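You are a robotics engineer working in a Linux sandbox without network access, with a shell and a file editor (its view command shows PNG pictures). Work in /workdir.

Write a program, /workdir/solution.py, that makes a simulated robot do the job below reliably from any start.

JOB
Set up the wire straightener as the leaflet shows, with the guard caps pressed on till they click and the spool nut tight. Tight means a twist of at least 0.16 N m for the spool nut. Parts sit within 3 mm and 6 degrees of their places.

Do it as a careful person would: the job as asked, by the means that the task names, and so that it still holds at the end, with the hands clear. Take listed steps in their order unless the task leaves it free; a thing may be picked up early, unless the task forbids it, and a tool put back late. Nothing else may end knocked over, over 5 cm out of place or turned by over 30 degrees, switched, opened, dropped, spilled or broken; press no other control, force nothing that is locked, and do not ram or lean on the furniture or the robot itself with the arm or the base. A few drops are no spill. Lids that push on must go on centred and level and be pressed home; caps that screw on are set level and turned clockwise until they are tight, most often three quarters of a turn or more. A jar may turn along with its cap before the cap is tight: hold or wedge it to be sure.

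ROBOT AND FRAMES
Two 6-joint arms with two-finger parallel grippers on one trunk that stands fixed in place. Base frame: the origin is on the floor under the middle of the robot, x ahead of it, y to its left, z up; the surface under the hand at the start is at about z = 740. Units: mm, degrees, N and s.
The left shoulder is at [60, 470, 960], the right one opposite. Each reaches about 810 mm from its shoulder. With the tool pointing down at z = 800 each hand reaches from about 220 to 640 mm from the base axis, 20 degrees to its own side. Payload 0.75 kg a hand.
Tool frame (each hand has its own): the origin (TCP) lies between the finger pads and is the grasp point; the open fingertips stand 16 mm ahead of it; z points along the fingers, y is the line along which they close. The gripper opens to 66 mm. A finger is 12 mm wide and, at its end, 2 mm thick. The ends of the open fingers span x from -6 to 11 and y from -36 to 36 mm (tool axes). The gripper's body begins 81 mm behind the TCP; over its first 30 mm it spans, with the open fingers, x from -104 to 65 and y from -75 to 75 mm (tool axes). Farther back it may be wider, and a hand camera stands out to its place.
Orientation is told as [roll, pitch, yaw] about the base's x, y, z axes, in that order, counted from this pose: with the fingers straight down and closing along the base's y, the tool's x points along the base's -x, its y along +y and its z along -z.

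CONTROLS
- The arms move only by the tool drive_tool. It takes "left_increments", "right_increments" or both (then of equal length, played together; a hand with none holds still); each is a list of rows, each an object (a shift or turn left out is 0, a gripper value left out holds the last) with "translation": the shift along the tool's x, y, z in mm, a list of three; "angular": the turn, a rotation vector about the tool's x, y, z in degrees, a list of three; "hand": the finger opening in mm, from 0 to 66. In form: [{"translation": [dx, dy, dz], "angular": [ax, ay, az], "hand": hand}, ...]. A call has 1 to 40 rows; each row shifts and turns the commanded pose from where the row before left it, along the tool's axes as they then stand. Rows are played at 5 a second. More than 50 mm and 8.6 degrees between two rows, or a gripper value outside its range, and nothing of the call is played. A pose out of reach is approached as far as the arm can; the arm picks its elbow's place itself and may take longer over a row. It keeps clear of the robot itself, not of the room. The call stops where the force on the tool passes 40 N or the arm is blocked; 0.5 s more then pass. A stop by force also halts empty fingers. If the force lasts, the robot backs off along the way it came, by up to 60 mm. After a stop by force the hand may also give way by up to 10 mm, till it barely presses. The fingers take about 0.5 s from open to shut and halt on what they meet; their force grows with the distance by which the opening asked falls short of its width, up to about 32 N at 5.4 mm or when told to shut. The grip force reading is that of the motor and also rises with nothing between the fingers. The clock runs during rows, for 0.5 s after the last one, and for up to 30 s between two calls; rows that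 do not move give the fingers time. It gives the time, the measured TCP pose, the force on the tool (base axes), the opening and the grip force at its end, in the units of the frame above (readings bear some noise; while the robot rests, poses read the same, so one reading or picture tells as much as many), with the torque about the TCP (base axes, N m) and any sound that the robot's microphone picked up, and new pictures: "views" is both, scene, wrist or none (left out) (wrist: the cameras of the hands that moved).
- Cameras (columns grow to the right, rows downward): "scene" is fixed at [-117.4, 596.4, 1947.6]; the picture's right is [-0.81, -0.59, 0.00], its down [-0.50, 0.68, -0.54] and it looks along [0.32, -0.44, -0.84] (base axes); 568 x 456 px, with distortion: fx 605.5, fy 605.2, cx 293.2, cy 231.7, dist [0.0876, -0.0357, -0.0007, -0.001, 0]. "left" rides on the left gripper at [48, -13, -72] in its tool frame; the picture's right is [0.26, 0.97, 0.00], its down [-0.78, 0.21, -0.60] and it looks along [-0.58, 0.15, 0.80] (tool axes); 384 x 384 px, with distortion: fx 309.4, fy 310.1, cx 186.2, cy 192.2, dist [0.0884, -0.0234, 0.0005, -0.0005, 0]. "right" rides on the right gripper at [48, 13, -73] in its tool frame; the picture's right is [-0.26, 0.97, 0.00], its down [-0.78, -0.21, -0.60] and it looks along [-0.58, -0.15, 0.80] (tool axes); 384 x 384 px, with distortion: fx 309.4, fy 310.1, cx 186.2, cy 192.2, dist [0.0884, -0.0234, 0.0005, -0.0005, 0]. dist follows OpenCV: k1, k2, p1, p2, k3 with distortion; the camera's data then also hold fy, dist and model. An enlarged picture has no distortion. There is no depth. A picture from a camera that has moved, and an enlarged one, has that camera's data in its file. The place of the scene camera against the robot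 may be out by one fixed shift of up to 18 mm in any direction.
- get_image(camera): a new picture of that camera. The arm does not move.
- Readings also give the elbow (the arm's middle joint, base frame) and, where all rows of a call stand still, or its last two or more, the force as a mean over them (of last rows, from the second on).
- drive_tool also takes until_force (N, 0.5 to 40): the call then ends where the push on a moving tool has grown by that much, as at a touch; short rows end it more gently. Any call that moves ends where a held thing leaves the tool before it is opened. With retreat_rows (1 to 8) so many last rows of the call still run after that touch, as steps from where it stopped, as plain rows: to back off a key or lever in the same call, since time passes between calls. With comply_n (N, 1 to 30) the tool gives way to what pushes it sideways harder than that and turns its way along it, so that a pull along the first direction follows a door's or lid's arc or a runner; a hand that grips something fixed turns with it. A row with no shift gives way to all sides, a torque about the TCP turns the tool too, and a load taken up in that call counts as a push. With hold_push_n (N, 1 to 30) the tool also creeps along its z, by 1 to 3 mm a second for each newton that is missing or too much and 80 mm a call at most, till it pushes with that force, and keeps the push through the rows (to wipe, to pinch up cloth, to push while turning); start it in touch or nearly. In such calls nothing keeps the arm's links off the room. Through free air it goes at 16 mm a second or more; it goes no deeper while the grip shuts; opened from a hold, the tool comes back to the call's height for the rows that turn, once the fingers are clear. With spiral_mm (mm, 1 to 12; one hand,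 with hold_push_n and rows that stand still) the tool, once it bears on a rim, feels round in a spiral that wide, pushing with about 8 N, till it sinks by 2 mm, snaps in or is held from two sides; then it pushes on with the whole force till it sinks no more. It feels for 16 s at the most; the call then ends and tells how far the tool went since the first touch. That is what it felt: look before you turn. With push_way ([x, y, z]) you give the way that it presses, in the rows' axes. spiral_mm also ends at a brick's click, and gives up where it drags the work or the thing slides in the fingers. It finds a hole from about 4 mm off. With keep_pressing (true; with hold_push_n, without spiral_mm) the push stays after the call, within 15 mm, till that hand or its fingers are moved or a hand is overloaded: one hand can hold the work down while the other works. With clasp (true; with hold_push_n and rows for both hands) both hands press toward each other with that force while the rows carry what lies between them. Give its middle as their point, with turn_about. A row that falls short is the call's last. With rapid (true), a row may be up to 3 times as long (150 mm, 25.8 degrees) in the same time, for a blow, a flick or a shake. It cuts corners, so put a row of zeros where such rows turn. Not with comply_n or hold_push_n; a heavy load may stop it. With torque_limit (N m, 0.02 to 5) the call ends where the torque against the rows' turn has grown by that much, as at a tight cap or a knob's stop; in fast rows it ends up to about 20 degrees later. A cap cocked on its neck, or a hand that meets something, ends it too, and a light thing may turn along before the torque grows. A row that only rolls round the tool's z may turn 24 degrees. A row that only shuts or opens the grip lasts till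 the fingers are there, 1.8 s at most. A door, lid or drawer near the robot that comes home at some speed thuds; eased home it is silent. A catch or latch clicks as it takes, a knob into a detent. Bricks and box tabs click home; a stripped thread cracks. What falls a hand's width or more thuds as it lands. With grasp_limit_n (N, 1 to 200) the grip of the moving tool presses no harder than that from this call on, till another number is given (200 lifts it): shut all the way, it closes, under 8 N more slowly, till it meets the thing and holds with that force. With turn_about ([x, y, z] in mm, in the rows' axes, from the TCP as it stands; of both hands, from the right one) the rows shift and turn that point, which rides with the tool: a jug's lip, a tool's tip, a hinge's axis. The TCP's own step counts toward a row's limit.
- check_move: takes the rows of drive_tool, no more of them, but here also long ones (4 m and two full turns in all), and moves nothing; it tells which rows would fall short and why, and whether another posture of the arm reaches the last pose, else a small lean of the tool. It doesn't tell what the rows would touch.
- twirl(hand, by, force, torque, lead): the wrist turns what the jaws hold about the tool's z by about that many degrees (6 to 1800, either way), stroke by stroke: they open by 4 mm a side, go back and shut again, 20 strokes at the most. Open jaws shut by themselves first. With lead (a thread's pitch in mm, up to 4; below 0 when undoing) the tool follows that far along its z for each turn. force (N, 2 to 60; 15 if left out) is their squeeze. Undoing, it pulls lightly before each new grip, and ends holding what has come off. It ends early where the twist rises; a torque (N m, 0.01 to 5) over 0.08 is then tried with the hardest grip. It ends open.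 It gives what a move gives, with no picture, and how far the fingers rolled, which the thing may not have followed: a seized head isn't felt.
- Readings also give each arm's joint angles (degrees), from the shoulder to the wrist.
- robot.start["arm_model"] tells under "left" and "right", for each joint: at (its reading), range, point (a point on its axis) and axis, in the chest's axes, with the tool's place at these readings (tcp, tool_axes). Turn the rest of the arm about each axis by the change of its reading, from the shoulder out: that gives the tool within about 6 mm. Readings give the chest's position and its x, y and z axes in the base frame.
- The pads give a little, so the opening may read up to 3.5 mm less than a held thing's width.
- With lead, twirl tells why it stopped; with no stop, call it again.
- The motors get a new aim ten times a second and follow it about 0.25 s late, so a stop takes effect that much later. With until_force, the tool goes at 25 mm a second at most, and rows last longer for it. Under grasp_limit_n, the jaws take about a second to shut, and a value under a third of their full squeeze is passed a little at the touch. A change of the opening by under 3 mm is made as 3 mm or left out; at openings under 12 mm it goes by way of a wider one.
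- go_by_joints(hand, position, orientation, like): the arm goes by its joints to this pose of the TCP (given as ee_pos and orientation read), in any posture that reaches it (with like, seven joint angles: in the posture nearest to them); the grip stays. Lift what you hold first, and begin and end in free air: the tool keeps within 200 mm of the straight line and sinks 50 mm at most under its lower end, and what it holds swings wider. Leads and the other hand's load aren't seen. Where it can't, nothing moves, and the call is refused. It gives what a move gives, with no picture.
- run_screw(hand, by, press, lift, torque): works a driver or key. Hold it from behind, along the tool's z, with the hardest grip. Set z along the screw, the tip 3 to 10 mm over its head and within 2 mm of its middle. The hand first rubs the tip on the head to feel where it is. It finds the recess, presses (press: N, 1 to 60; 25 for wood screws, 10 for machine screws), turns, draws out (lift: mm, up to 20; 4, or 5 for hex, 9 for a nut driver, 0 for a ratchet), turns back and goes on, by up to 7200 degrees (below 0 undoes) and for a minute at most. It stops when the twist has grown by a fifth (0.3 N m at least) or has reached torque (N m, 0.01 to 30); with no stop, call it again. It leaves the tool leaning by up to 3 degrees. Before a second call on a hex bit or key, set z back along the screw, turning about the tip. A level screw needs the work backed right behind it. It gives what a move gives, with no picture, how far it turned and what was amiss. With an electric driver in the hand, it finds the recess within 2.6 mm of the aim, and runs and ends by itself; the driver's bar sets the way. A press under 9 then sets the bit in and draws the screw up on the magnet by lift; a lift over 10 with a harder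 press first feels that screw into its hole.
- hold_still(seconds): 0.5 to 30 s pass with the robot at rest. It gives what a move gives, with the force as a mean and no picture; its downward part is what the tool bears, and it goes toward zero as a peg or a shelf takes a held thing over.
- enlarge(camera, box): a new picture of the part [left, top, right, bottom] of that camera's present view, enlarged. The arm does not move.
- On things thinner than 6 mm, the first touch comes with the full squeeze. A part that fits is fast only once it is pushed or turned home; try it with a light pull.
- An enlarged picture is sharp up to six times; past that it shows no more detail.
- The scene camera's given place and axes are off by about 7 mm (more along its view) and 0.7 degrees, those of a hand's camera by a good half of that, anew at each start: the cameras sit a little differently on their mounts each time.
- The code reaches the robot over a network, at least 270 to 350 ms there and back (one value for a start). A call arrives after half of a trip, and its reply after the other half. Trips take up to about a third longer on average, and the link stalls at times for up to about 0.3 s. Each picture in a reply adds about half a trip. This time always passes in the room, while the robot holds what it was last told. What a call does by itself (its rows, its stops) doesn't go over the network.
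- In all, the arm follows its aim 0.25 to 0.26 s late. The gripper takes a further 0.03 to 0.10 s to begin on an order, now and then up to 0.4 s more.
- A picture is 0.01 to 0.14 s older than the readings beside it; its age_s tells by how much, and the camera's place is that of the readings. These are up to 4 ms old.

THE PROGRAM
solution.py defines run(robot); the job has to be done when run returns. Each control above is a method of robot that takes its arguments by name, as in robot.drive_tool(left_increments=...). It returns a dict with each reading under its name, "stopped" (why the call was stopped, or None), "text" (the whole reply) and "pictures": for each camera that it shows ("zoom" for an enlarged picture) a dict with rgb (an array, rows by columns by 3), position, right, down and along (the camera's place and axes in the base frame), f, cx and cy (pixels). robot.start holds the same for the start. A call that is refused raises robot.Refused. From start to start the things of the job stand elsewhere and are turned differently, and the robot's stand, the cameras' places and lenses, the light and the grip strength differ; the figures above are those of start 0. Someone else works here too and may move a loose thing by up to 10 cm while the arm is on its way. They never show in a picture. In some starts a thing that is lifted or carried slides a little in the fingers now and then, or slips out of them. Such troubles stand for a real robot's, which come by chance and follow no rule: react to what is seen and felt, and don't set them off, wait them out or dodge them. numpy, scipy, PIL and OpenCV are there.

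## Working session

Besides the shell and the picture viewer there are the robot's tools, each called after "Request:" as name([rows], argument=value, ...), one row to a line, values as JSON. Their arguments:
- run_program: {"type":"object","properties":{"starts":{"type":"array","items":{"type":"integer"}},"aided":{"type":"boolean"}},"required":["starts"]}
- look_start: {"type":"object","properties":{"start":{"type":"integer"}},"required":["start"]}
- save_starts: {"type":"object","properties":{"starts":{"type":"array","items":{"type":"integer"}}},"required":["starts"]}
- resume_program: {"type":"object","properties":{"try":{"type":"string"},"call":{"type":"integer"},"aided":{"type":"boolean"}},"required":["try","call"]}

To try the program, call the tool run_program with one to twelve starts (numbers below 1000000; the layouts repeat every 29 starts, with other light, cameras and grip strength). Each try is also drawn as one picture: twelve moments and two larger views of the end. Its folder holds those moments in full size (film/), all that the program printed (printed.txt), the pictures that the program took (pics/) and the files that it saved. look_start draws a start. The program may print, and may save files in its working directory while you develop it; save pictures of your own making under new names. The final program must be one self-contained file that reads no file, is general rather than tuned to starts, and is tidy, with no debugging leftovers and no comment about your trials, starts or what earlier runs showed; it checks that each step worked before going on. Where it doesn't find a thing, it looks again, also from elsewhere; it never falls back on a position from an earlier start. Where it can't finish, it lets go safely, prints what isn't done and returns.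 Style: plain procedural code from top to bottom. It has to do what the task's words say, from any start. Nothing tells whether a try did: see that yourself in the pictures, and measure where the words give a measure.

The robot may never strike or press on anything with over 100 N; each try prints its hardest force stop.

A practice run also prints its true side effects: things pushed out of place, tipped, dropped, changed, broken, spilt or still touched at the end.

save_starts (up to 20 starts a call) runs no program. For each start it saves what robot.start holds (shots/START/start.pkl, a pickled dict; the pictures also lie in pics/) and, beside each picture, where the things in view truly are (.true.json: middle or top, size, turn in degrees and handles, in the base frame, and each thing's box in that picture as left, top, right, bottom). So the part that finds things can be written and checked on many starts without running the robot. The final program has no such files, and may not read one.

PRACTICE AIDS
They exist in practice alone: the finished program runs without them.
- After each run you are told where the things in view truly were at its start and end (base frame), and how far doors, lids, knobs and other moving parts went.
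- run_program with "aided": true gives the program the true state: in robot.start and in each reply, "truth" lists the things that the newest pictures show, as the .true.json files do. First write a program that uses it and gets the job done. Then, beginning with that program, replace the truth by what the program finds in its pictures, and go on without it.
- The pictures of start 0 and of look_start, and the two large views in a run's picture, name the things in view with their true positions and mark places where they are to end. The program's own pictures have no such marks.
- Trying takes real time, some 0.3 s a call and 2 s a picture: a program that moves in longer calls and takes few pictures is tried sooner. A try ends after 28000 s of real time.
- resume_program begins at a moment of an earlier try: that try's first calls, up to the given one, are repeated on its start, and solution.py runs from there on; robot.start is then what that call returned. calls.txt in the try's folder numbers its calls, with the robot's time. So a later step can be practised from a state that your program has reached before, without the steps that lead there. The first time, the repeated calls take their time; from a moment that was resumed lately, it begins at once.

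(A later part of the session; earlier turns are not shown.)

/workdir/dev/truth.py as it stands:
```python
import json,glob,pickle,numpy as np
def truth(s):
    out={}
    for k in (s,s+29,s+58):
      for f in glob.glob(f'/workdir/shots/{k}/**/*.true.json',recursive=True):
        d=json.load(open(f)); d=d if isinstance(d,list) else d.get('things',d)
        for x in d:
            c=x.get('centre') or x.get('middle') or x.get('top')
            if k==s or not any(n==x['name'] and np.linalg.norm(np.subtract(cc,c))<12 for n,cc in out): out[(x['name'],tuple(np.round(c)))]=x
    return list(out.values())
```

```bash
cd /workdir && cat src/d_arm.py src/e_calib.py
```

```text
# ---------------------------------------------------------------- moving the arms
# Joint angles are counted about the axes z, y, y, z, y, z of the upright arm. The true angles are those read plus
# the arm's "offset"; "bend" is what is left between the flange and the fingers.

UPPER_ARM, UPPER_LEAN, FOREARM, HAND = 305.85, 11.23 * DEG, 300.0, 199.8
JOINT_LOW = np.array([-170, -100, 41, -150, 12, -168]) * DEG
JOINT_HIGH = np.array([170, 67, 165, 150, 121, 168]) * DEG
JOINT_STIFFNESS = np.array([43, 265, 227, 10.4, 37.2, 10.4]) * 1000
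CRUISE = 862.0


def flange_pose(arm, q):
    q = np.moveaxis(q, -1, 0)
    upper = shift(*arm["shoulder"]) @ spin(2, q[0]) @ spin(1, q[1] + UPPER_LEAN) @ shift(0, 0, UPPER_ARM)
    wrist = upper @ spin(1, q[2] - UPPER_LEAN) @ shift(0, 0, FOREARM)
    return wrist @ spin(2, q[3]) @ spin(1, q[4]) @ spin(2, q[5]) @ shift(0, 0, HAND)


def flange_angles(arm, pose):
    """The elbow-up joint angles for one pose or an array of them; out of reach, the elbow is straight."""
    wrist = pose[..., :3, 3] - HAND * pose[..., :3, 2] - arm["shoulder"]
    elbow = np.arccos(np.clip(((wrist ** 2).sum(-1) - UPPER_ARM ** 2 - FOREARM ** 2) / (2 * UPPER_ARM * FOREARM), -1, 1))
    upper = (np.arctan2(np.hypot(wrist[..., 0], wrist[..., 1]), wrist[..., 2])
             - np.arctan2(FOREARM * np.sin(elbow), UPPER_ARM + FOREARM * np.cos(elbow)))
    rest = spin(1, -upper - elbow) @ spin(2, -heading(wrist)) @ pose
    return np.stack([heading(wrist), upper - UPPER_LEAN, elbow + UPPER_LEAN, heading(rest[..., 2]), slant(rest),
                     np.arctan2(rest[..., 2, 1], -rest[..., 2, 0])], -1)


def tool_pose(arm, q=None):
    """Where the fingers truly are at these joint readings, or at the present ones."""
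    return flange_pose(arm, (arm["q"] if q is None else q) + arm["offset"]) @ arm["bend"]


def tool_angles(arm, pose):
    return flange_angles(arm, pose @ inv(arm["bend"])) - arm["offset"]


def reachable(arm, pose):
    q = tool_angles(arm, pose)
    return ((q > JOINT_LOW) & (q < JOINT_HIGH) & (q[..., 2:3] + arm["offset"][2] > JOINT_LOW[2])).all(-1)


def take_readings(reply):
    for hand, arm in ARMS.items():
        if hand + "_ee_pos" in reply:
            rot = Rotation.from_euler("xyz", reply[hand + "_orientation"], degrees=True).as_matrix()
            arm["read"] = frame(rot, reply[hand + "_ee_pos"]) @ spin(1, np.pi)
            arm["q"] = flange_angles(arm, arm["read"])
            arm["width"] = reply[hand + "_gripper_width"]
            arm["force"] = np.array(reply[hand + "_wrist_force"])


def call(control, **options):
    reply = getattr(SCENE["robot"], control)(**options)
    take_readings(reply)
    return reply


def joint_lag(arm, q, sense):
    """How far the command has to lead each joint: its sag, and its friction against the sense (-1 to 1) of its move."""
    lever = UPPER_ARM * np.sin(q[1] + UPPER_LEAN) + FOREARM * np.sin(q[1] + q[2])
    friction = np.array([0.13, 0.35 + 0.0011 * lever, 0.22, 0.16, 0.2, 0.17])
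    return arm["sag"] + (np.array([0, -0.0026 * lever, -0.4, 0, 0, 0]) + sense * friction) * DEG


def play(arm, commands, opening=None, **options):
    """Drives the arm through commanded poses. After a stop the command is only roughly known."""
    rows, reply = [], None
    for command in commands:
        step = gap(arm["command"], command)
        for left in range(int(max(np.linalg.norm(step[:3]) / 48, np.linalg.norm(step[3:]) / (8.3 * DEG))) + 1, 0, -1):
            step = gap(arm["command"], command) / left
            arm["command"] = nudge(arm["command"], step)
            rows.append({"translation": step[:3].tolist(), "angular": (step[3:] / DEG).tolist()})
            if opening is not None:
                rows[-1]["hand"] = float(np.clip(opening, 0, 66))
    for first in range(0, len(rows), 40):
        reply = call("drive_tool", **{arm["hand"] + "_increments": rows[first:first + 40]}, **options)
        if reply["stopped"]:
            lose_command(arm)
            break
    return reply


def lose_command(arm):
    arm.update(command=arm["read"], known=False, sense=np.zeros(6))


def regain_command(arm):
    """Gives the arm an absolute command where it is, so that the steps that follow add up to known poses."""
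    command = flange_pose(arm, arm["q"] + joint_lag(arm, arm["q"], 0))
    angles = Rotation.from_matrix((command @ spin(1, np.pi))[:3, :3]).as_euler("xyz", degrees=True)
    like = np.insert(arm["q"] / DEG * (arm["side"] * -1.0) ** np.array([1, 0, 0, 1, 0, 1]), 2, 0)
    call("go_by_joints", hand=arm["hand"], position=command[:3, 3].tolist(), orientation=angles.tolist(), like=like.tolist())
    arm.update(command=command, known=True, sense=np.zeros(6))


def follow(arm, path, opening=None, free=True, push=0, **options):
    """Leads the joints along a path of readings, pushing straight down with a force for each of them.
    In free air, what is left of the lag is learned from the result."""
    commands, last = [], arm["q"]
    for q, force in zip(path, np.broadcast_to(push, len(path))):
        arm["sense"] = np.clip(arm["sense"] + (q - last) / (0.12 * DEG), -1, 1)
        levers = (tool_pose(arm, q)[2, 3] - tool_pose(arm, q + 0.001 * np.eye(6))[:, 2, 3]) / 0.001
        commands.append(q + joint_lag(arm, q, arm["sense"]) + force * levers / JOINT_STIFFNESS)
        last = q
    reply = play(arm, flange_pose(arm, np.array(commands)), opening, **options)
    if free and not reply["stopped"]:
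        arm["sag"] = arm["sag"] + np.clip(0.6 * (last - arm["q"]), -0.6 * DEG, 0.6 * DEG)
    return reply


def eased(n):
    """Fractions of a move, row by row, that start and end gently."""
    part = np.arange(1, n + 1) / n
    return (part + (1 - np.cos(np.pi * part)) / 2) / 2


def straight(arm, goal, pace=20, opening=None, **options):
    """Moves the fingers in a straight line, by about pace mm a row."""
    start = tool_pose(arm)
    step = gap(start, goal)
    n = int(max(np.linalg.norm(step[:3]) / pace, np.linalg.norm(step[3:]) / (5 * DEG))) + 1
    return follow(arm, tool_angles(arm, np.array([nudge(start, step * part) for part in eased(n)])), opening, **options)


def settle(arm, goal, within, tries=4):
    """Corrects the fingers' place until they are this near to the goal, level and in height."""
    for _ in range(tries):
        miss = goal[:3, 3] - tool_pose(arm)[:3, 3]
        if np.hypot(miss[0], miss[1]) < within[0] and abs(miss[2]) < within[1]:
            return
        straight(arm, goal)


def set_fingers(arm, opening, rows=1, **options):
    return play(arm, [arm["command"]] * rows, opening, **options)


def travel(arm, goal, opening=None):
    """Goes to a pose by the joints, with the fingers above everything on the table for the way across."""
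    start, end = arm["q"], tool_angles(arm, goal)
    here = tool_pose(arm)
    far = np.linalg.norm(goal[:2, 3] - here[:2, 3]) + 150 * np.linalg.norm(gap(here, goal)[3:])
    part = np.linspace(0, 1, 60)
    poses = tool_pose(arm, start + np.outer(part, end - start))
    floor = min(CRUISE, max(here[2, 3], goal[2, 3]) + far / 2)
    poses[:, 2, 3] = np.maximum(poses[:, 2, 3], floor)
    poses[1:-1] = [within_reach(arm, pose) for pose in poses[1:-1]]
    poses = np.concatenate([frame(here[:3, :3], np.linspace(here[:3, 3], poses[0, :3, 3], 15)), poses,
                            frame(goal[:3, :3], np.linspace(poses[-1, :3, 3], goal[:3, 3], 15))])
    path = tool_angles(arm, poses)
    path[:, 5] = np.unwrap(path[:, 5])
    path[0], path[-1] = start, end
    moves = np.diff(tool_pose(arm, path)[:, :3, 3], axis=0)
    length = np.r_[0, np.cumsum(np.maximum(np.linalg.norm(moves, axis=1) / 30, np.abs(np.diff(path, axis=0)).max(1) / (6 * DEG)) + 1e-6)]
    marks = eased(int(length[-1]) + 1) * length[-1]
    reply = follow(arm, np.stack([np.interp(marks, length, joint) for joint in path.T], -1), opening)
    if not arm["known"] and not reply["stopped"]:
        regain_command(arm)
        reply = straight(arm, goal)
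    return not reply["stopped"]


def within_reach(arm, pose):
    """A pose drawn in toward the shoulder as far as the elbow and the tall things in the room need."""
    inward = unit((arm["shoulder"] - pose[:3, 3]) * (1, 1, 0))
    poses = frame(pose[:3, :3], pose[:3, 3] + np.outer(np.arange(0, 150, 5), inward))
    bent = tool_angles(arm, poses)[:, 2] + min(0, arm["offset"][2]) > JOINT_LOW[2] - 3 * DEG
    tall = [one for one in SCENE["fixtures"] if one[6] > 800 and level_gap(pose[:3, 3], [one]) < 200]
    return poses[np.argmax(2 * bent + (headroom(poses, 66, tall) > 3))]


def snap(arm, middle=None, radius=None, fingers=True):
    """A picture from the hand's camera: all of its view, or enlarged round a ball. The fingers count as covered."""
    camera = tool_pose(arm) @ arm["mount"]
    box = [0, 0, 384, 384]
    if middle is not None:
        seen = carry(inv(camera), middle)
        half = np.clip(arm["f"] * radius / max(seen[2], 20), 32, 192)
        corner = np.clip(pixels(arm, seen) - half, 0, 384 - 2 * half)
        box = [int(v) for v in (*corner, *(np.floor(corner) + int(2 * half)))]
    zoom = call("enlarge", camera=arm["hand"], box=box)["pictures"]["zoom"]
    pic = picture(zoom["rgb"], zoom["f"], (zoom["cx"], zoom["cy"]), camera)
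    for side in (1, -1) if fingers else ():
        cover(pic, carry(tool_pose(arm), finger_corners(arm["width"], side, -48)), 1 + pic["f"] / 150)
    return pic


# ---------------------------------------------------------------- calibration

def wake(robot):
    """Sets up what is known before anything has been looked at."""
    SCENE.clear()
    SCENE.update(robot=robot, screens=[], boards=[], fixtures=[], parts=[], base=None, dice=np.random.default_rng(0))
    for hand, side in (("left", 1), ("right", -1)):
        shoulder = np.add(robot.start["chest position"], robot.start["arm_model"][hand]["point"][1])
        ARMS[hand] = {"hand": hand, "side": side, "shoulder": np.round(shoulder), "offset": np.zeros(6), "bend": np.eye(4), "sag": np.zeros(6)}
    take_readings(robot.start)
    for hand, arm in ARMS.items():
        shot = robot.start["pictures"][hand]
        axes = Rotation.from_matrix(np.array([shot["right"], shot["down"], shot["along"]]).T).as_matrix()
        arm.update(mount=inv(arm["read"]) @ frame(axes, shot["position"]), f=shot["f"], c=np.array([shot["cx"], shot["cy"]]))
        lose_command(arm)
        regain_command(arm)


def aim(arm, target, yaw, pitch, distance):
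    """The tool's pose from which the camera sees the target just ahead of the fingertips, pitch off the vertical."""
    ray = unit(np.array([-0.36, 0.1 * arm["side"], 0.93]))
    pose = hand_pose(yaw, pitch - 21 * DEG)
    return frame(pose[:3, :3], target - carry(pose, arm["mount"][:3, 3] + ray * distance))


def outward(arm, point):
    return heading(point - arm["shoulder"])


def park(arm):
    return travel(arm, shift(300, 400 * arm["side"], 950) @ hand_pose(0, 0))


def take_turn(arm):
    """Parks the other arm, if it is out over the table's middle, and gives this one."""
    for other in ARMS.values():
        if other is not arm and other["read"][1, 3] * other["side"] < 330:
            park(other)
    return arm


def find_mount(arm):
    """Finds where the camera sits on the hand from the outlines of the fingers."""
    views = []
    for opening in (14, 40, 66):
        set_fingers(arm, opening, 3)
        pic = snap(arm, fingers=False)
        pic["camera"] = arm["mount"]
        views.append((pic, finger_model(arm["width"])))
    fits = [fit(views, seek(*view, np.eye(4), 36, scales=(0.86, 0.93, 1, 1.07, 1.14)), [4, 4, 6, 0.005, 0.005, 0.005], 9, np.eye(4))
            for view in views]
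    best = max(fits, key=lambda found: found["score"])
    trace("mount", arm["hand"], np.round(gap(np.eye(4), best["pose"]), 3), [round(f["score"], 2) for f in fits])
    if best["score"] > 0.6:
        arm["mount"] = inv(best["pose"]) @ arm["mount"]
    return best["score"] > 0.6


def calibrate(sightings):
    """Finds the joint offsets of both arms, and the base's pose, that best explain the sightings of the base."""
    scale = np.tile(np.r_[np.full(6, 2 * DEG), np.full(3, 1.0), np.full(3, 0.3 * DEG)], 2)
    first = SCENE["base"]

    def misfit(x):
        for arm, part in zip(ARMS.values(), (x[:24] * scale).reshape(2, 12)):
            arm.update(offset=part[:6], bend=nudge(np.eye(4), part[6:]))
        SCENE["base"] = flat_pose(first[0, 3] + x[24], first[1, 3] + x[25], PLATE, heading(first[:, 0]) + x[26] * DEG)
        return np.concatenate([white @ gap(tool_pose(arm, q) @ seen, SCENE["base"]) for arm, q, seen, white in sightings] + [x[:24]])

    left = misfit(least_squares(misfit, np.zeros(27), loss="soft_l1", f_scale=2, max_nfev=30).x)
    trace("calibrate", np.round(np.sqrt((left[:-24].reshape(-1, 6) ** 2).mean(1)), 1), [np.round(a["offset"] / DEG, 1) for a in ARMS.values()])


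def sighting(arm, found):
    """What one fit of the base tells: the joint readings, its pose in the tool's frame, and the weights of its errors."""
    seen = inv(tool_pose(arm)) @ found["pose"]
    rot = seen[:3, :3].T
    lever = np.block([[rot, rot @ np.cross(seen[:3, 3], np.eye(3))], [np.zeros((3, 3)), rot]])
    blur = lever @ np.diag([0.4] * 3 + [0.12 * DEG] * 3) ** 2 @ lever.T + 4 * inv(found["info"] + 1e-4 * np.eye(6))
    return arm, arm["q"], seen, inv(np.linalg.cholesky(blur))


def log_colours(pic, blur):
    """Brightness, redness and yellowness, as logarithms."""
    r, g, b = np.moveaxis(np.log(cv2.GaussianBlur(pic["rgb"], (0, 0), blur) + 6), -1, 0)
    return g, r - g, g - b


def spot_base(pic):
    """Fits the base to the largest green patch in a picture. Gives the fit and the patch's middle."""
    _, red, yellow = log_colours(pic, 1.5)
    green = np.uint8((red < -0.22) & (yellow > -0.05) & (pic["free"] > 0))
    count, labels = cv2.connectedComponents(cv2.morphologyEx(green, cv2.MORPH_OPEN, np.ones((5, 5), np.uint8)))
    patches = [ground(pic, np.argwhere(labels == label)[:, ::-1], PLATE)[:, :2] for label in range(1, count)]
    patches = sorted((np.float32(pts) for pts in patches if pts[:, 0].mean() < 800 and abs(pts[:, 1].mean()) < 350), key=len, reverse=True)
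    if not patches or len(patches[0]) < 500:
        return None, None
    pts = patches[0]
    for more in patches[1:]:
        short, long = np.sort(cv2.minAreaRect(np.vstack([pts, more]))[1])
        pts = np.vstack([pts, more]) if short < 118 and long < 360 else pts
    (x, y), size, angle = cv2.minAreaRect(pts)
    yaw = angle * DEG + (size[1] > size[0]) * np.pi / 2
    spare = max(0, 320 - max(size)) / 2
    guesses = [flat_pose(x, y, PLATE, yaw + flip) @ shift(along, 0, 0) for flip in (0, np.pi) for along in ({-spare, 0, spare} if spare > 12 else {0})]
    fits = [fit([(pic, base_edges)], seek(pic, base_edges, guess, 24, (-4, -2, 0, 2, 4), (0.94, 1, 1.06)), [20, 20, 20, 0.1, 0.1, 0.1], 9)
            for guess in guesses]
    trace("spot", round(x), round(y), np.round(size), [round(f["score"], 2) for f in fits])
    return max(fits, key=lambda found: found["score"]), np.array([x, y, PLATE])


def find_base(arm):
    """Searches the middle of the table for the base. Gives its fit, or None."""
    for x, y in ((420, 0), (330, 0), (540, 0), (430, 130), (430, -130)):
        target = np.array([x, y, PLATE])
        for _ in range(3):
            travel(arm, within_reach(arm, aim(arm, target, outward(arm, target), 30 * DEG, 350)), 66)
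            found, target = spot_base(snap(arm))
            if found is None:
                break
            if found["score"] > 0.65 and found["count"] > 200:
                return found
    return None


def see_base(pic):
    """Fits the base within some centimetres of where it is believed to be."""
    start = seek(pic, base_edges, SCENE["base"], 45, (-4, -2, 0, 2, 4), (0.93, 1, 1.07))
    return fit([(pic, base_edges)], start, [20, 20, 20, 0.1, 0.1, 0.1], 9)


def learn_arms():
    """Calibrates both hands' cameras and arms on the base. Tells whether that worked."""
    sightings = []
    for arm in ARMS.values():
        park(arm)
    for arm in ARMS.values():
        for x, y in ((470, 380), (420, 250), (480, 450)):
            travel(arm, shift(x, y * arm["side"], 880) @ hand_pose(0, -10 * DEG))
            if find_mount(arm):
                break
        found = find_base(arm)
        if found is None:
            return False
        if SCENE["base"] is None:
            SCENE["base"] = found["pose"]
        sightings.append(sighting(arm, found))
        calibrate(sightings)
        ends = sorted((carry(SCENE["base"], (x, 0, 0)) for x in (-70, 70)), key=lambda p: np.linalg.norm(p - arm["shoulder"]))
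        for end, swing, pitch, distance in ((0, -65, 25, 210), (0, 0, 5, 230), (0, 65, 25, 210), (1, 25, 50, 200), (1, -25, 40, 260), (0, 0, 55, 190)):
            pose = aim(arm, ends[end], outward(arm, ends[end]) + swing * DEG, pitch * DEG, distance)
            pose[2, 3] = max(pose[2, 3], CRUISE)
            travel(arm, within_reach(arm, pose))
            found = see_base(snap(arm))
            trace("view", round(found["score"], 2), round(found["count"]))
            if found["score"] > 0.65 and found["count"] > 100:
                sightings.append(sighting(arm, found))
                calibrate(sightings)
        park(arm)
        if sum(other is arm for other, *_ in sightings) < 3:
            return False
    return True
```

```bash
cd /workdir && cat src/f_survey.py src/g_plan.py; cat dev/ol.py; cat tmp/res.py
```

```text
# ---------------------------------------------------------------- finding things
# An obstacle is an upright block with rounded corners: x, y, yaw, half length, half width, rounding, top.

MAP_CORNER, MAP_STEP, MAP_SHAPE = np.array([150.0, -640.0]), 2.0, (640, 400)
LIKELY, SURE = 0.88, 1.13
BRASS = ("brass roller", "nut")
LEANS = {"brass roller": (30, 90), "nylon roller": (30, 90), "cap": (30, 90, 150), "ring": (22,), "spool": (14, 90), "nut": (20, 50, 160)}


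def block(pose, x, y, hx, hy, rounding, top):
    return (*carry(pose, (x, y, 0))[:2], heading(pose[:, 0]), hx, hy, rounding, top)


def level_gap(pts, blocks):
    """How far points are from each block's outline, seen from above; below zero inside."""
    x, y, yaw, hx, hy, rounding, _ = np.array(blocks, np.float32).T
    dx, dy = np.float32(pts[..., :1]) - x, np.float32(pts[..., 1:2]) - y
    a, b = np.abs(dx * np.cos(yaw) + dy * np.sin(yaw)) - hx, np.abs(dy * np.cos(yaw) - dx * np.sin(yaw)) - hy
    return np.hypot(np.maximum(a, 0), np.maximum(b, 0)) + np.minimum(np.maximum(a, b), 0) - rounding


def part_block(part):
    pose = part["pose"]
    pts = carry(pose, part_points(part["kind"]))
    if part["kind"] in LATHES and abs(pose[2, 2]) > 0.8:
        return block(pose, 0, 0, 0, 0, np.linalg.norm(pts[:, :2] - pose[:2, 3], axis=1).max(), pts[:, 2].max())
    (x, y), size, angle = cv2.minAreaRect(np.float32(pts[:, :2]))
    return x, y, angle * DEG, size[0] / 2, size[1] / 2, 0, pts[:, 2].max()


def floors():
    """The level tops that a part may lie on."""
    return ([block(board, 0, 0, 120, 120, 0, BOARD) for board in SCENE["boards"]] + [block(SCENE["base"], 0, 0, 160, 45, 0, PLATE)])


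def obstacles(without=None):
    base = SCENE["base"]
    out = floors() + SCENE["fixtures"] + [part_block(part) for part in SCENE["parts"] if part is not without]
    for x, y, wide, shoulder, _, tip in PEGS:
        out += [block(base, x, y, 0, 0, wide, PLATE + shoulder), block(base, x, y, 0, 0, 5, PLATE + tip)]
    return out


def headroom(poses, opening, blocks):
    """How much room the hand has to spare at each pose. Farther from the fingertips it needs more."""
    hand = hand_points(opening)
    pts = np.float32(poses[:, :3, :3] @ hand.T + poses[:, :3, 3:]).transpose(0, 2, 1)
    room = 2 * (pts[..., 2] - TABLE)
    for one in blocks:
        low = pts[..., 2] < one[6] + 20
        room[low] = np.minimum(room[low], np.maximum(level_gap(pts[low], [one])[:, 0], 2 * (pts[low][:, 2] - one[6])))
    return (room / (1 + 0.035 * (16.3 - hand[:, 2]))).min(1) - 1.5


def floor_gap(kind, pose):
    """How far a part at this pose is above whatever is under it."""
    pts, tops = carry(pose, part_points(kind)), floors()
    return (pts[:, 2] - np.where(level_gap(pts, tops) < -4, [top[6] for top in tops], TABLE).max(1)).min()


def top_view(pics):
    """The colours of the table from above, cell by cell from the nearest picture, and the cells' places."""
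    cols, rows = np.meshgrid(np.arange(MAP_SHAPE[1]), np.arange(MAP_SHAPE[0]))
    cells = np.dstack([MAP_CORNER[0] + cols * MAP_STEP, MAP_CORNER[1] + rows * MAP_STEP, np.full(MAP_SHAPE, BOARD)])
    colours, nearest = np.zeros(cells.shape, np.float32), np.full(MAP_SHAPE, np.inf)
    for pic in pics:
        seen = carry(inv(pic["camera"]), cells)
        uv, far = pixels(pic, seen), np.linalg.norm(seen, axis=2)
        use = in_view(pic, uv) & (seen[..., 2] > 50) & (far < nearest)
        layers = np.dstack(log_colours(pic, 1))
        wood = (pic["free"] > 0) & (layers[..., 2] > 0.2) & (layers[..., 2] < 0.6)
        layers[..., 0] -= np.median(layers[..., 0][wood]) if wood.any() else 5
        colours[use], nearest[use] = sample(layers, uv)[use], far[use]
    return cells, colours, np.isfinite(nearest)


def find_board(cells, felt, known, side):
    """The pose of the square of felt on one side of the table, or None."""
    vote = np.float32(np.where(felt, 1, -1) * known)
    middle = (MAP_SHAPE[1] / 2, MAP_SHAPE[0] / 2)
    best, most = None, 0.45 * 114 ** 2
    for angle in np.arange(-44, 45, 1.0):
        warp = cv2.getRotationMatrix2D(middle, angle, 1) + [(0, 0, 120), (0, 0, 0)]
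        turned = cv2.warpAffine(vote * (cells[..., 1] * side > 0), warp, (MAP_SHAPE[1] + 240, MAP_SHAPE[0]))
        score = 2 * cv2.boxFilter(turned, -1, (114, 114), normalize=False) - cv2.boxFilter(turned, -1, (124, 124), normalize=False)
        _, peak, _, spot = cv2.minMaxLoc(score)
        if peak > most:
            cell = cv2.invertAffineTransform(warp) @ (spot[0] - 0.5, spot[1] - 0.5, 1)
            best, most = flat_pose(*(MAP_CORNER + cell * MAP_STEP), BOARD, angle * DEG), peak
    return best


def map_table(pics):
    """Finds the boards with their rack and rails, the leaflet, and the bare table. Tells whether both boards were seen."""
    cells, colours, known = top_view(pics)
    bright, red, yellow = np.moveaxis(colours, -1, 0)
    grey = known & (np.abs(red) < 0.13) & (np.abs(yellow - 0.05) < 0.13)
    boards = [find_board(cells, grey & (bright < -0.12), known, side) for side in (1, -1)]
    if any(board is None for board in boards):
        return False
    SCENE["boards"] = boards
    fixtures = [block(boards[0], -75, -52.5, 17, 60, 0, 763), (400, boards[1][1, 3] - 500, 0, 900, 200, 0, 2000)]
    fixtures += [block(boards[1], 80, y, 41, 6, 0, 761) for y in (-42, 42)]
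    front = min(board[0, 3] for board in boards)
    paper = grey & (bright > -0.6) & (level_gap(cells, floors()).min(2) > 15) & (cells[..., 0] > front) & (np.abs(cells[..., 1]) < 420)
    _, labels, stats, _ = cv2.connectedComponentsWithStats(cv2.morphologyEx(np.uint8(paper), cv2.MORPH_OPEN, np.ones((4, 4), np.uint8)))
    leaflet = cells[np.isin(labels, 1 + np.flatnonzero(stats[1:, 4] > 900))]
    for y in np.unique(leaflet[:, 1] // 40) * 40 + 20:
        foot = leaflet[np.abs(leaflet[:, 1] - y) <= 20, 0].min()
        fixtures += [(foot + 200 + back, y, 0, 200, 20, 0, top) for back, top in ((0, 860), (30, 1015))]
    wood = known & (yellow > 0.17) & (yellow - 1.2 * red < 0.35) & (red > 0.02) & (cells[..., 0] > front - 200)
    room = cv2.distanceTransform(cv2.medianBlur(np.uint8(wood), 7), cv2.DIST_L2, 5) * MAP_STEP
    SCENE.update(fixtures=fixtures, spots=cells[::8, ::8][room[::8, ::8] > 36] - (0, 0, BOARD - TABLE))
    return True


def tinted(pic, kind, blur=1.0):
    """The pixels that have the colour of this kind of part."""
    bright, red, yellow = log_colours(pic, blur)
    if kind in ("nylon roller", "cap", "spool"):
        tone = bright - yellow if kind == "nylon roller" else bright + np.maximum(red, 0)
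        small = np.uint8(cv2.resize(np.where(pic["free"] > 0, tone, np.median(tone[pic["free"] > 0])), (48, 48), interpolation=cv2.INTER_AREA) * 40)
        tone = tone - cv2.resize(cv2.medianBlur(small, 31 if kind == "spool" else 15), tone.shape[::-1]) / 40
        mask = (tone > 0.28) & (yellow < 0.2) if kind == "nylon roller" else (tone < -0.6) & (yellow < 0.35) & (yellow > -0.2) & (red > -0.2)
        mask |= (kind == "spool") & (yellow - 1.2 * red > 0.38)
    elif kind == "guard":
        mask = (red > 0.4) & (red < 0.8) & (yellow > 0.45) & (yellow - 1.2 * red < 0.38)
    else:
        mask = yellow < -0.25 if kind == "guide" else red > 0.8 if kind == "ring" else yellow - 1.2 * red > 0.38
    return np.uint8(mask & (pic["free"] > 0))


def blobs(pic, kind):
    """The places where a picture shows a patch with the colour and about the size of this kind of part."""
    mask = cv2.morphologyEx(tinted(pic, kind), cv2.MORPH_OPEN, np.ones((3, 3), np.uint8))
    join = 21 if kind == "guard" else 5
    count, labels = cv2.connectedComponents(cv2.morphologyEx(mask, cv2.MORPH_CLOSE, np.ones((join, join), np.uint8)))
    width = SIZES[kind][3]
    height = {"guide": 780, "guard": 765, "spool": 770}.get(kind, 757)
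    found = []
    for label in range(1, count):
        uv = np.argwhere(labels == label)[:, ::-1]
        place = ground(pic, uv.mean(0), height)
        scale = carry(inv(pic["camera"]), place)[2] / pic["f"]
        short, long = np.sort(cv2.minAreaRect(np.float32(uv))[1]) * scale
        area = len(uv) * scale ** 2 / width ** 2
        shaped = area > 1 and short < 100 if kind == "guard" else 0.3 < area < 3 and short > 0.4 * width and long < 2.6 * width
        whole = in_view(pic, np.vstack([uv + step for step in ((3, 0), (-3, 0), (0, 3), (0, -3))])).all()
        if shaped and 150 < place[0] < 900 and abs(place[1]) < 640:
            found.append({"place": place, "whole": whole, "spread": ground(pic, uv, height)})
    return found


def resting(kind, rot, place):
    """The pose of a part that is turned so and lies on whatever is under the place."""
    pose = frame(rot[:3, :3], place)
    return shift(0, 0, -floor_gap(kind, pose)) @ pose


def guesses(kind, blob):
    """The poses in which the part may be lying where a blob was seen, the usual one first."""
    place = blob["place"]
    if kind == "guard":
        (x, y), size, angle = cv2.minAreaRect(np.float32(blob["spread"][:, :2]))
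        pose = flat_pose(x, y, 764, angle * DEG + (size[1] > size[0]) * np.pi / 2)
        return [pose @ shift(along * max(0, 168 - max(size)) / 2, 0, dz) for dz in (0, -16) for along in (0, -1, 1)]
    if kind == "guide":
        flat = [resting(kind, spin(2, yaw) @ spin(1, np.pi / 2), place) @ shift(0, 0, -14) for yaw in np.arange(12) * 30 * DEG]
        return [flat_pose(place[0], place[1], 762, yaw) for yaw in np.arange(90, 270, 20) * DEG] + flat
    rots = [np.eye(4)] + [spin(0, np.pi)] * (kind not in EITHER_WAY_UP)
    for lean in LEANS[kind]:
        yaws = np.arange(0, 180 if kind in EITHER_WAY_UP else 360, 22.5) if lean == 90 else np.arange(0, 360, 45 if lean > 20 else 72)
        rots += [spin(2, yaw * DEG) @ spin(1, lean * DEG) for yaw in yaws]
    return [resting(kind, rot, place) for rot in rots]


def overlap(pic, mask, kind, pose):
    """How well a part's outline at this pose agrees with the patch of its colour, from 0 to 1."""
    shape = np.zeros_like(mask)
    cv2.fillConvexPoly(shape, cv2.convexHull(np.int32(project(pic, carry(pose, part_points(kind)[:30 if kind == "guide" else None])))), 1)
    shape &= pic["free"]
    near = cv2.dilate(shape, np.ones((25, 25), np.uint8))
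    return (shape & mask).sum() / max((shape | (mask & near)).sum(), 1)


def read_part(kind, pic, poses):
    """The best fit of a part to a picture of it, starting from each of these poses. Level poses are preferred."""
    model, mask = part_model(kind), tinted(pic, kind, 2)
    reach = (20 if kind == "spool" else 10) * pic["f"] / np.linalg.norm(poses[0][:3, 3] - pic["camera"][:3, 3])
    fits = []
    for pose in poses:
        level = np.abs(pose[2, :3]).max() > 0.999
        found = fit([(pic, model)], seek(pic, model, pose, reach), np.r_[6, 6, 6, 0.012 + 0.2 * (np.abs(pose[2, :3]) if level else np.ones(3))], 12)
        found["worth"] = found["score"] + 0.2 * overlap(pic, mask, kind, found["pose"]) + 0.2 * np.log(np.clip(found["count"], 1, 150) / 100) + 0.15 * level
        fits.append(found)
        if len(fits) > 1 and max(found["worth"] for found in fits) > SURE:
            break
    best = max(fits, key=lambda found: found["worth"])
    pose = best["pose"]
    if kind in LATHES and abs(pose[2, 2]) < 0.999:
        pose = pose @ spin(2, heading(pose[2]))
    return {"kind": kind, "pose": pose, "worth": best["worth"], "seat": None}


def middle(part):
    return carry(part["pose"], (0, 0, 16 * (part["kind"] == "guide")))


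def forget(parts):
    SCENE["parts"] = [part for part in SCENE["parts"] if not any(part is other for other in parts)]


def loose_parts(kind):
    """The known parts of a kind that are not in place yet, the surest first."""
    return sorted((part for part in SCENE["parts"] if part["kind"] == kind and part["seat"] is None), key=lambda part: -part["worth"])


def scan(arm, kinds, wanted):
    """Looks for new parts of these kinds, at the places that are wanted, from where the hand is. Gives the picture."""
    view = snap(arm)
    for kind in kinds:
        for blob in blobs(view, kind):
            uv = tuple(project(view, blob["place"]))
            outlines = [cv2.convexHull(np.float32(project(view, carry(part["pose"], part_points(part["kind"]))))) for part in SCENE["parts"]]
            near = [part for part, outline in zip(SCENE["parts"], outlines) if cv2.pointPolygonTest(outline, uv, True) > -5]
            if any(part["worth"] > SURE - 0.08 for part in near) or not wanted(blob["place"]) or not (blob["whole"] or kind == "guard"):
                continue
            pic = snap(arm, blob["place"], SIZES[kind][0] * 1.2 + 18)
            part = max((read_part(alike, pic, guesses(alike, blob)) for alike in (BRASS if kind in BRASS else [kind])), key=lambda part: part["worth"])
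            trace("scan", pic["id"], kind, part["kind"], np.round(middle(part)), round(slant(part["pose"]) / DEG), "%.2f" % part["worth"])
            if part["worth"] > max([LIKELY] + [other["worth"] for other in near]):
                forget(near)
                SCENE["parts"].append(part)
    return view


def survey():
    """Maps the table and notes the parts on and round the boards. Tells whether the map is complete."""
    pics = []
    for arm, kinds in zip(ARMS.values(), (("spool", "ring", "guide", "nut", "cap"), ("guard", "brass roller", "nylon roller"))):
        for x, y, tilt in ((330, 380, -15), (470, 380, -15), (470, 180, -15), (330, 180, -15), (280, 40, -15), (400, 0, 0)):
            travel(arm, within_reach(arm, shift(x, y * arm["side"], 1000) @ hand_pose(0, tilt * DEG)), 66)
            pics.append(scan(arm, kinds, lambda place: y > 100 < place[1] * arm["side"] and place[0] < SCENE["base"][0, 3] + 230))
        park(arm)
    return map_table(pics)


def search(kind, near):
    """Looks over the table, outward from a place, until a loose part of this kind is known. Gives it, or None."""
    xs = SCENE["boards"][0][0, 3] + np.array([-130, 0, 130])
    targets = sorted((np.array([x, y, BOARD]) for x in xs for y in range(-480, 481, 160)), key=lambda p: np.linalg.norm(p - near))
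    for target, pitch in [(near, 25)] + [(target, pitch) for pitch in (20, 42) for target in targets]:
        if loose_parts(kind):
            break
        arm = take_turn(ARMS["left" if target[1] > 0 else "right"])
        travel(arm, within_reach(arm, aim(arm, target, outward(arm, target), pitch * DEG, 290)), 66)
        scan(arm, [kind], lambda place: level_gap(place, [b for b in SCENE["fixtures"] if b[6] > 800]).min() > 0)
    return (loose_parts(kind) or [None])[0]


# ---------------------------------------------------------------- planning how to carry a part
# A grip is the tool's pose in a part's frame: one of the part's symmetries, then a hold.
# Costs add up the risks of a carry: a straight elbow, little room, a steep tilt, a shallow hold.

PAD = 2.75
FINGER_GAP = 3.5
# how far above its seat a part meets its peg or slot, and the heights to which it may be lowered before it is let go, pressed or turned
ENTRY = {"guide": (11, [0]), "brass roller": (17.9, [0, 4, 8]), "nylon roller": (17.9, [0, 4, 8]), "guard": (16, [0, 4]),
         "cap": (10, [3]), "ring": (59, [0, 10, 20, 32]), "spool": (49, [0, 10, 20]), "nut": (15, [10])}


def symmetries(kind):
    turns = spin(2, np.arange(0, 360, 12 if kind in LATHES else 180) * DEG)
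    return np.concatenate([turns, spin(0, np.pi) @ turns]) if kind in EITHER_WAY_UP else turns


def holds(kind):
    """The holds on a part, with its width and a cost for each."""
    _, low, _, width, height = SIZES[kind]
    if kind == "guard":
        places = [(shift(x, 0, 0), lean, width, abs(x) / 25 + abs(lean) / 5) for x in (-36, -18, 0, 18, 36) for lean in (-12, -8, 0, 8, 12)]
    elif kind == "guide":
        places = [(shift(0, 0, height) @ spin(2, np.pi / 2), 0, 8, 0), (shift(0, 0, height), 0, width, 0.3)]
    else:
        places = [(shift(0, 0, height), 0, width, 0)]
    tilts = np.arange(-180, 180, 6) if kind != "guard" else np.arange(-36, 37, 6)
    depths = ((-1.5, 4), (1.5, 2.5), (4, 0.7), (7.5, 0))[kind != "guide":]
    options = [(place @ spin(0, lean * DEG) @ hand_pose(0, tilt * DEG) @ shift(-PAD, 0, depth - 16.3), across, cost + shallow)
               for place, lean, across, cost in places for tilt in tilts for depth, shallow in depths]
    return [np.array(column) for column in zip(*options)]


def grip_costs(arm, part, pose, rise, options):
    """What each hold costs on a part at this pose, with room to rise from there, and the best symmetry for it."""
    frames, widths, own = options
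    poses = pose @ symmetries(part["kind"])[:, None] @ frames
    costs = np.full(poses.shape[:2], np.inf)
    usable = poses[..., 2, 2] < -0.55
    usable[usable] = reachable(arm, poses[usable]) & reachable(arm, shift(0, 0, rise) @ poses[usable])
    blocks = [one for one in obstacles(part) if level_gap(pose[:3, 3], [one]) < (260 if one[6] > 800 else 150)]
    for width in np.unique(widths):
        use = usable & (widths == width)
        if use.any():
            q = tool_angles(arm, poses[use]) / DEG
            spare = headroom(poses[use], min(66, width + 2 * FINGER_GAP), blocks)
            costs[use] = (np.where(spare > 0, 4 / (1 + np.abs(spare)), np.inf) + np.maximum(0, (64 - q[:, 2]) / 14) ** 2
                          + ((np.pi - slant(poses[use])) / (40 * DEG)) ** 2 + (q[:, 3] / 60) ** 2 + (q[:, 5] / 150) ** 2
                          + np.minimum(1, np.abs(q - arm["q"] / DEG).max(1) / 20))
    return costs.min(0) + own / 2, costs.argmin(0)


def grounded(part):
    """A loose part's pose, moved up or down onto what it lies on, unless something holds it higher."""
    above = floor_gap(part["kind"], part["pose"])
    return shift(0, 0, -above * (above < 8 and (part["kind"] != "guide" or above > -7))) @ part["pose"]


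def free_spots(part):
    """A few places on the bare table with room for a part: some between the arms, some near the part."""
    spots = SCENE["spots"]
    spots = spots[level_gap(spots, obstacles(part)).min(1) > SIZES[part["kind"]][0] + 22]
    far = np.linalg.norm(spots[:, None] - [arm["shoulder"] for arm in ARMS.values()], axis=2)
    chosen = []
    for rank in (far.max(1), np.abs(far.min(1) - 500) + np.linalg.norm(spots - part["pose"][:3, 3], axis=1) / 3):
        for _ in range(min(4, len(spots))):
            chosen.append(spots[np.argmin(rank + sum(999 * (np.linalg.norm(spots - spot, axis=1) < 55) for spot in chosen))])
    return chosen


def stopovers(part):
    """Poses in which a part can be set down on the table, to be taken again in another way or by the other hand."""
    kind = part["kind"]
    yaws = np.arange(0, 180 if kind in EITHER_WAY_UP + ("guard",) else 360, 60) * DEG
    rots = [np.eye(4)] * (kind in LATHES)
    if kind in ("guard", "guide") or slant(part["pose"]) > 1 and (kind not in EITHER_WAY_UP or slant(part["pose"]) < 2.1):
        rots += list(spin(2, yaws) @ spin(1, np.pi / 2 * (kind != "guard")))
    return [resting(kind, rot, spot) for spot in free_spots(part) for rot in rots]


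def plan(part, seat, doubt):
    """The first carry on the cheapest way to a seat, or None. Doubt shuffles the costs, to try other holds."""
    kind, base = part["kind"], SCENE["base"]
    options = holds(kind)
    entry, lifts = ENTRY[kind]
    stations = [{"pose": grounded(part), "seat": None, "lift": 0}] + [{"pose": base @ seat, "seat": seat, "lift": lift} for lift in lifts]
    goals = np.arange(1, len(stations))
    for more in (False, True):
        if more:
            slots = [shift(x, y, 0) for x, y in SLOTS if kind == "guide" and not taken(shift(x, y, 0), part)]
            stations += [{"pose": base @ slot, "seat": slot, "lift": 0} for slot in slots]
            stations += [{"pose": pose, "seat": None, "lift": 0} for pose in stopovers(part)]
        for station in stations:
            if "costs" not in station:
                rise = 30 if station["seat"] is None else entry + 15 - station["lift"]
                both = [grip_costs(arm, part, shift(0, 0, station["lift"]) @ station["pose"], rise, options) for arm in ARMS.values()]
                station["costs"], station["turns"] = (np.concatenate(column) for column in zip(*both))
                station["costs"] += max(0, station["lift"] - lifts[0]) / (entry / 2) + doubt
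        costs = np.array([station["costs"] for station in stations])
        steps = 3 + np.array([(row + costs).min(1) for row in costs])
        left = np.where(np.isin(np.arange(len(stations)), goals), 0, np.inf)
        for _ in range(3):
            left = np.minimum(left, (steps + left).min(1))
        stop = 1 + np.argmin((steps[0] + left)[1:])
        if steps[0, stop] + left[stop] < 14:
            break
    total = steps[0, stop] + left[stop]
    if np.isinf(total):
        return None
    choice = np.argmin(costs[0] + costs[stop])
    hand, hold = divmod(choice, len(options[0]))
    grip, put = (symmetries(kind)[stations[k]["turns"][choice]] @ options[0][hold] for k in (0, stop))
    return dict(stations[stop], arm=list(ARMS.values())[hand], grip=grip, put=put, width=options[1][hold], cost=total)


def taken(seat, part):
    """Whether another part is on this seat."""
    return any(other is not part and other["seat"] is not None and np.allclose(other["seat"], seat) for other in SCENE["parts"])
import sys;sys.path[:0]=['/workdir/dev','/workdir']
from sol import *
import sol
from tools_m import mont
from truth import truth
np.set_printoptions(precision=2, suppress=True, linewidth=200)
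def load(run):
    D=pickle.load(open(f'/workdir/runs/{run}/log.pkl','rb')); ARMS.clear();ARMS.update(D['arms']); SCENE.clear();SCENE.update(D['scene']); return D
def topic(p):
    pic=picture(p['rgb'],p['f'],p['c'],p['camera']); pic['free']=np.unpackbits(p['free'])[:384*384].reshape(384,384).copy(); return pic
def ortho(pics,x0=180,x1=900,y0=-620,y1=620,k=.6,z=745):
    X,Y=np.meshgrid(np.arange(x1,x0,-1/k),np.arange(y1,y0,-1/k),indexing='ij'); P=np.stack([X,Y,X*0+z],-1); out=np.zeros(X.shape+(3,),np.uint8); best=np.full(X.shape,1e9)
    for p in pics:
        uv=project(p,P); d=np.linalg.norm(P-p['camera'][:3,3],axis=-1); ok=in_view(p,uv)&(d<best)&(carry(inv(p['camera']),P)[...,2]>50)
        out[ok]=sample(p['rgb'],uv)[ok]; best[ok]=d[ok]
    return out,lambda x,y:(int((y1-y)*k),int((x1-x)*k))
def show(p,s=1,which=None,gam=.8,label=''):
    im=cv2.resize(np.uint8((p['rgb']/255)**gam*255),None,fx=s,fy=s,interpolation=cv2.INTER_CUBIC)
    if p['fits']:
        sc,_,uv=max(p['fits'],key=lambda f:f[0]) if which is None else p['fits'][which]; label+=' %.2f'%sc
        for u in uv: cv2.circle(im,tuple(np.int32((u*s+(s-1)/2)*16)),12,(255,0,255),-1,cv2.LINE_AA,4)
    cv2.putText(im,f"c{p['call']} {p['hand'][0]}{label}",(3,13),0,.45,(0,255,0),1); return im
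def resume(robot, run, n):
    D = pickle.load(open("/workdir/runs/%s/log.pkl" % run, "rb"))
    ARMS.update(D["arms"]); SCENE.update(D["scene"], robot=robot)
    for h, a in D["log"][n - 1][3].items(): ARMS[h].update(a)
    take_readings(robot.start)
    for a in ARMS.values(): a["known"] = True
    return D
```

Request:
run_program(starts=[21,13,8,25])

```text
start 21: the program ran to its end; ended at 1089 s after 500 calls; force stops 0; side effects: none; picture: runs/016_start21/film.png
truly, at the start (base frame, mm): straightener base middle [364.0, -1.0, 779.0], turned -85.0 degrees; brake ring middle [378.0, 229.0, 754.0], turned -116.0 degrees; wire spool middle [490.0, 362.0, 766.0], turned 21.0 degrees; brass roller middle [368.0, -243.0, 758.0], turned -180.0 degrees; nylon roller middle [309.0, -225.0, 758.0], turned 65.0 degrees; brass roller middle [370.0, -323.0, 758.0], turned -97.0 degrees; nylon roller middle [411.0, -296.0, 758.0], turned -10.0 degrees; brass roller middle [284.0, -412.0, 758.0], turned -43.0 degrees; roller guard middle [469.0, -335.0, 764.0], turned -97.0 degrees; wire guide middle [320.0, 290.0, 773.0], turned -90.0 degrees; wire guide middle [320.0, 225.0, 773.0], turned -90.0 degrees; spool nut middle [293.0, 446.0, 748.0], turned -11.0 degrees; guard cap middle [510.0, 199.0, 757.0], turned 44.0 degrees; guard cap middle [526.0, 244.0, 748.0], turned -28.0 degrees; spool board middle [395.0, 310.0, 751.0], turned -90.0 degrees; roller board middle [389.0, -326.0, 750.0], turned -97.0 degrees
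truly, at the end (base frame, mm): straightener base middle [363.0, 0.0, 779.0], turned -85.0 degrees; brake ring middle [351.0, 124.0, 764.0], turned 109.0 degrees; wire spool middle [352.0, 124.0, 786.0], turned -136.0 degrees; roller guard middle [366.0, -32.0, 794.0], turned -85.0 degrees; wire guide middle [375.0, -142.0, 769.0], turned 95.0 degrees; wire guide middle [356.0, 71.0, 769.0], turned -85.0 degrees; spool nut middle [352.0, 124.0, 812.0], turned -169.0 degrees; guard cap middle [509.0, 200.0, 757.0], turned 44.0 degrees; guard cap middle [526.0, 244.0, 748.0], turned -28.0 degrees; roller board middle [389.0, -326.0, 750.0], turned -97.0 degrees; spool board middle [394.0, 311.0, 751.0], turned -90.0 degrees

start 13: the program did not end by itself; ended at 984 s after 507 calls; force stops 0; side effects: none; picture: runs/016_start13/film.png
truly, at the start (base frame, mm): straightener base middle [495.0, 7.0, 779.0], turned -87.0 degrees; brake ring middle [481.0, 387.0, 754.0], turned -148.0 degrees; wire spool middle [587.0, 385.0, 766.0], turned -71.0 degrees; brass roller middle [458.0, -318.0, 758.0], turned -79.0 degrees; nylon roller middle [402.0, -233.0, 758.0], turned -145.0 degrees; brass roller middle [481.0, -195.0, 749.0], turned -40.0 degrees; nylon roller middle [469.0, -390.0, 758.0], turned -100.0 degrees; brass roller middle [629.0, -185.0, 749.0], turned -121.0 degrees; roller guard middle [556.0, -353.0, 764.0], turned -96.0 degrees; wire guide middle [427.0, 296.0, 773.0], turned -91.0 degrees; wire guide middle [426.0, 231.0, 773.0], turned -91.0 degrees; spool nut middle [361.0, 417.0, 748.0], turned -140.0 degrees; guard cap middle [466.0, 286.0, 757.0], turned 168.0 degrees; guard cap middle [396.0, 302.0, 757.0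], turned -90.0 degrees; roller board middle [477.0, -344.0, 750.0], turned -96.0 degrees; spool board middle [503.0, 314.0, 751.0], turned -91.0 degrees
truly, at the end (base frame, mm): straightener base middle [495.0, 7.0, 779.0], turned -87.0 degrees; brake ring middle [487.0, 132.0, 764.0], turned 173.0 degrees; wire spool middle [487.0, 132.0, 786.0], turned -159.0 degrees; nylon roller middle [488.0, -48.0, 781.0], turned 9.0 degrees; nylon roller middle [485.0, -3.0, 781.0], turned 77.0 degrees; roller guard middle [497.0, -25.0, 794.0], turned 94.0 degrees; wire guide middle [503.0, -136.0, 769.0], turned -87.0 degrees; wire guide middle [491.0, 79.0, 769.0], turned -87.0 degrees; spool nut middle [488.0, 132.0, 814.0], turned 128.0 degrees; guard cap middle [511.0, 48.0, 806.0], turned 154.0 degrees; guard cap middle [483.0, -98.0, 806.0], turned -178.0 degrees; spool board middle [502.0, 314.0, 751.0], turned -91.0 degrees; roller board middle [477.0, -344.0, 750.0], turned -96.0 degrees; straightener leaflet middle [820.0, 105.0, 873.0], turned -102.0 degrees

start 8: the program ran to its end; ended at 1298 s after 621 calls; force stops 4, the hardest at 52 N; side effects: none; picture: runs/016_start8/film.png
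truly, at the start (base frame, mm): straightener base middle [398.0, -4.0, 779.0], turned -73.0 degrees; brake ring middle [520.0, 271.0, 752.0], turned -21.0 degrees; brass roller middle [333.0, -182.0, 750.0], turned -180.0 degrees; nylon roller middle [375.0, -399.0, 758.0], turned -45.0 degrees; brass roller middle [379.0, -255.0, 758.0], turned 113.0 degrees; nylon roller middle [322.0, -452.0, 753.0], turned -147.0 degrees; brass roller middle [349.0, -354.0, 758.0], turned 111.0 degrees; roller guard middle [475.0, -320.0, 764.0], turned -90.0 degrees; wire guide middle [320.0, 290.0, 773.0], turned -90.0 degrees; wire guide middle [320.0, 225.0, 773.0], turned -90.0 degrees; spool nut middle [428.0, 320.0, 757.0], turned -74.0 degrees; guard cap middle [425.0, 162.0, 748.0], turned 114.0 degrees; guard cap middle [428.0, 445.0, 748.0], turned -88.0 degrees; roller board middle [395.0, -320.0, 750.0], turned -90.0 degrees; spool board middle [395.0, 310.0, 751.0], turned -90.0 degrees
truly, at the end (base frame, mm): straightener base middle [398.0, -4.0, 779.0], turned -73.0 degrees; brake ring middle [361.0, 115.0, 764.0], turned -45.0 degrees; wire spool middle [361.0, 115.0, 786.0], turned 42.0 degrees; roller guard middle [407.0, -35.0, 794.0], turned -73.0 degrees; wire guide middle [440.0, -141.0, 769.0], turned -73.0 degrees; wire guide middle [377.0, 64.0, 769.0], turned -73.0 degrees; spool nut middle [361.0, 115.0, 812.0], turned -82.0 degrees; guard cap middle [450.0, 9.0, 748.0], turned -102.0 degrees; guard cap middle [412.0, -109.0, 806.0], turned -14.0 degrees; spool board middle [394.0, 310.0, 751.0], turned -90.0 degrees; roller board middle [395.0, -320.0, 750.0], turned -90.0 degrees

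start 25: the program ran to its end; ended at 1676 s after 838 calls; force stops 2, the hardest at 51 N; side effects: none; picture: runs/016_start25/film.png
truly, at the start (base frame, mm): straightener base middle [477.0, 35.0, 779.0], turned -169.0 degrees; brake ring middle [444.0, 442.0, 751.0], turned 91.0 degrees; wire spool middle [599.0, 365.0, 766.0], turned 150.0 degrees; brass roller middle [459.0, -292.0, 758.0], turned -19.0 degrees; nylon roller middle [485.0, -394.0, 758.0], turned 84.0 degrees; brass roller middle [468.0, -191.0, 749.0], turned 59.0 degrees; nylon roller middle [349.0, -352.0, 750.0], turned 82.0 degrees; brass roller middle [570.0, -220.0, 758.0], turned -176.0 degrees; roller guard middle [568.0, -331.0, 764.0], turned -89.0 degrees; wire guide middle [420.0, 290.0, 773.0], turned -90.0 degrees; wire guide middle [420.0, 225.0, 773.0], turned -90.0 degrees; spool nut middle [493.0, 294.0, 757.0], turned 30.0 degrees; guard cap middle [403.0, 181.0, 749.0], turned 2.0 degrees; guard cap middle [580.0, 177.0, 748.0], turned -44.0 degrees; roller board middle [488.0, -332.0, 750.0], turned -89.0 degrees; spool board middle [495.0, 310.0, 751.0], turned -90.0 degrees
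truly, at the end (base frame, mm): straightener base middle [476.0, 39.0, 779.0], turned -169.0 degrees; brake ring middle [599.0, 62.0, 764.0], turned -36.0 degrees; wire spool middle [600.0, 63.0, 786.0], turned 136.0 degrees; brass roller middle [447.0, 22.0, 781.0], turned 5.0 degrees; nylon roller middle [465.0, 47.0, 781.0], turned -87.0 degrees; brass roller middle [404.0, 14.0, 781.0], turned 50.0 degrees; nylon roller middle [422.0, 38.0, 781.0], turned 57.0 degrees; brass roller middle [490.0, 30.0, 781.0], turned -107.0 degrees; roller guard middle [445.0, 33.0, 794.0], turned 11.0 degrees; wire guide middle [547.0, 52.0, 769.0], turned 11.0 degrees; wire guide middle [336.0, 11.0, 769.0], turned 11.0 degrees; spool nut middle [599.0, 62.0, 812.0], turned -105.0 degrees; guard cap middle [371.0, 36.0, 806.0], turned 164.0 degrees; guard cap middle [519.0, 29.0, 806.0], turned -9.0 degrees; roller board middle [488.0, -332.0, 750.0], turned -89.0 degrees; spool board middle [495.0, 310.0, 751.0], turned -90.0 degrees
```

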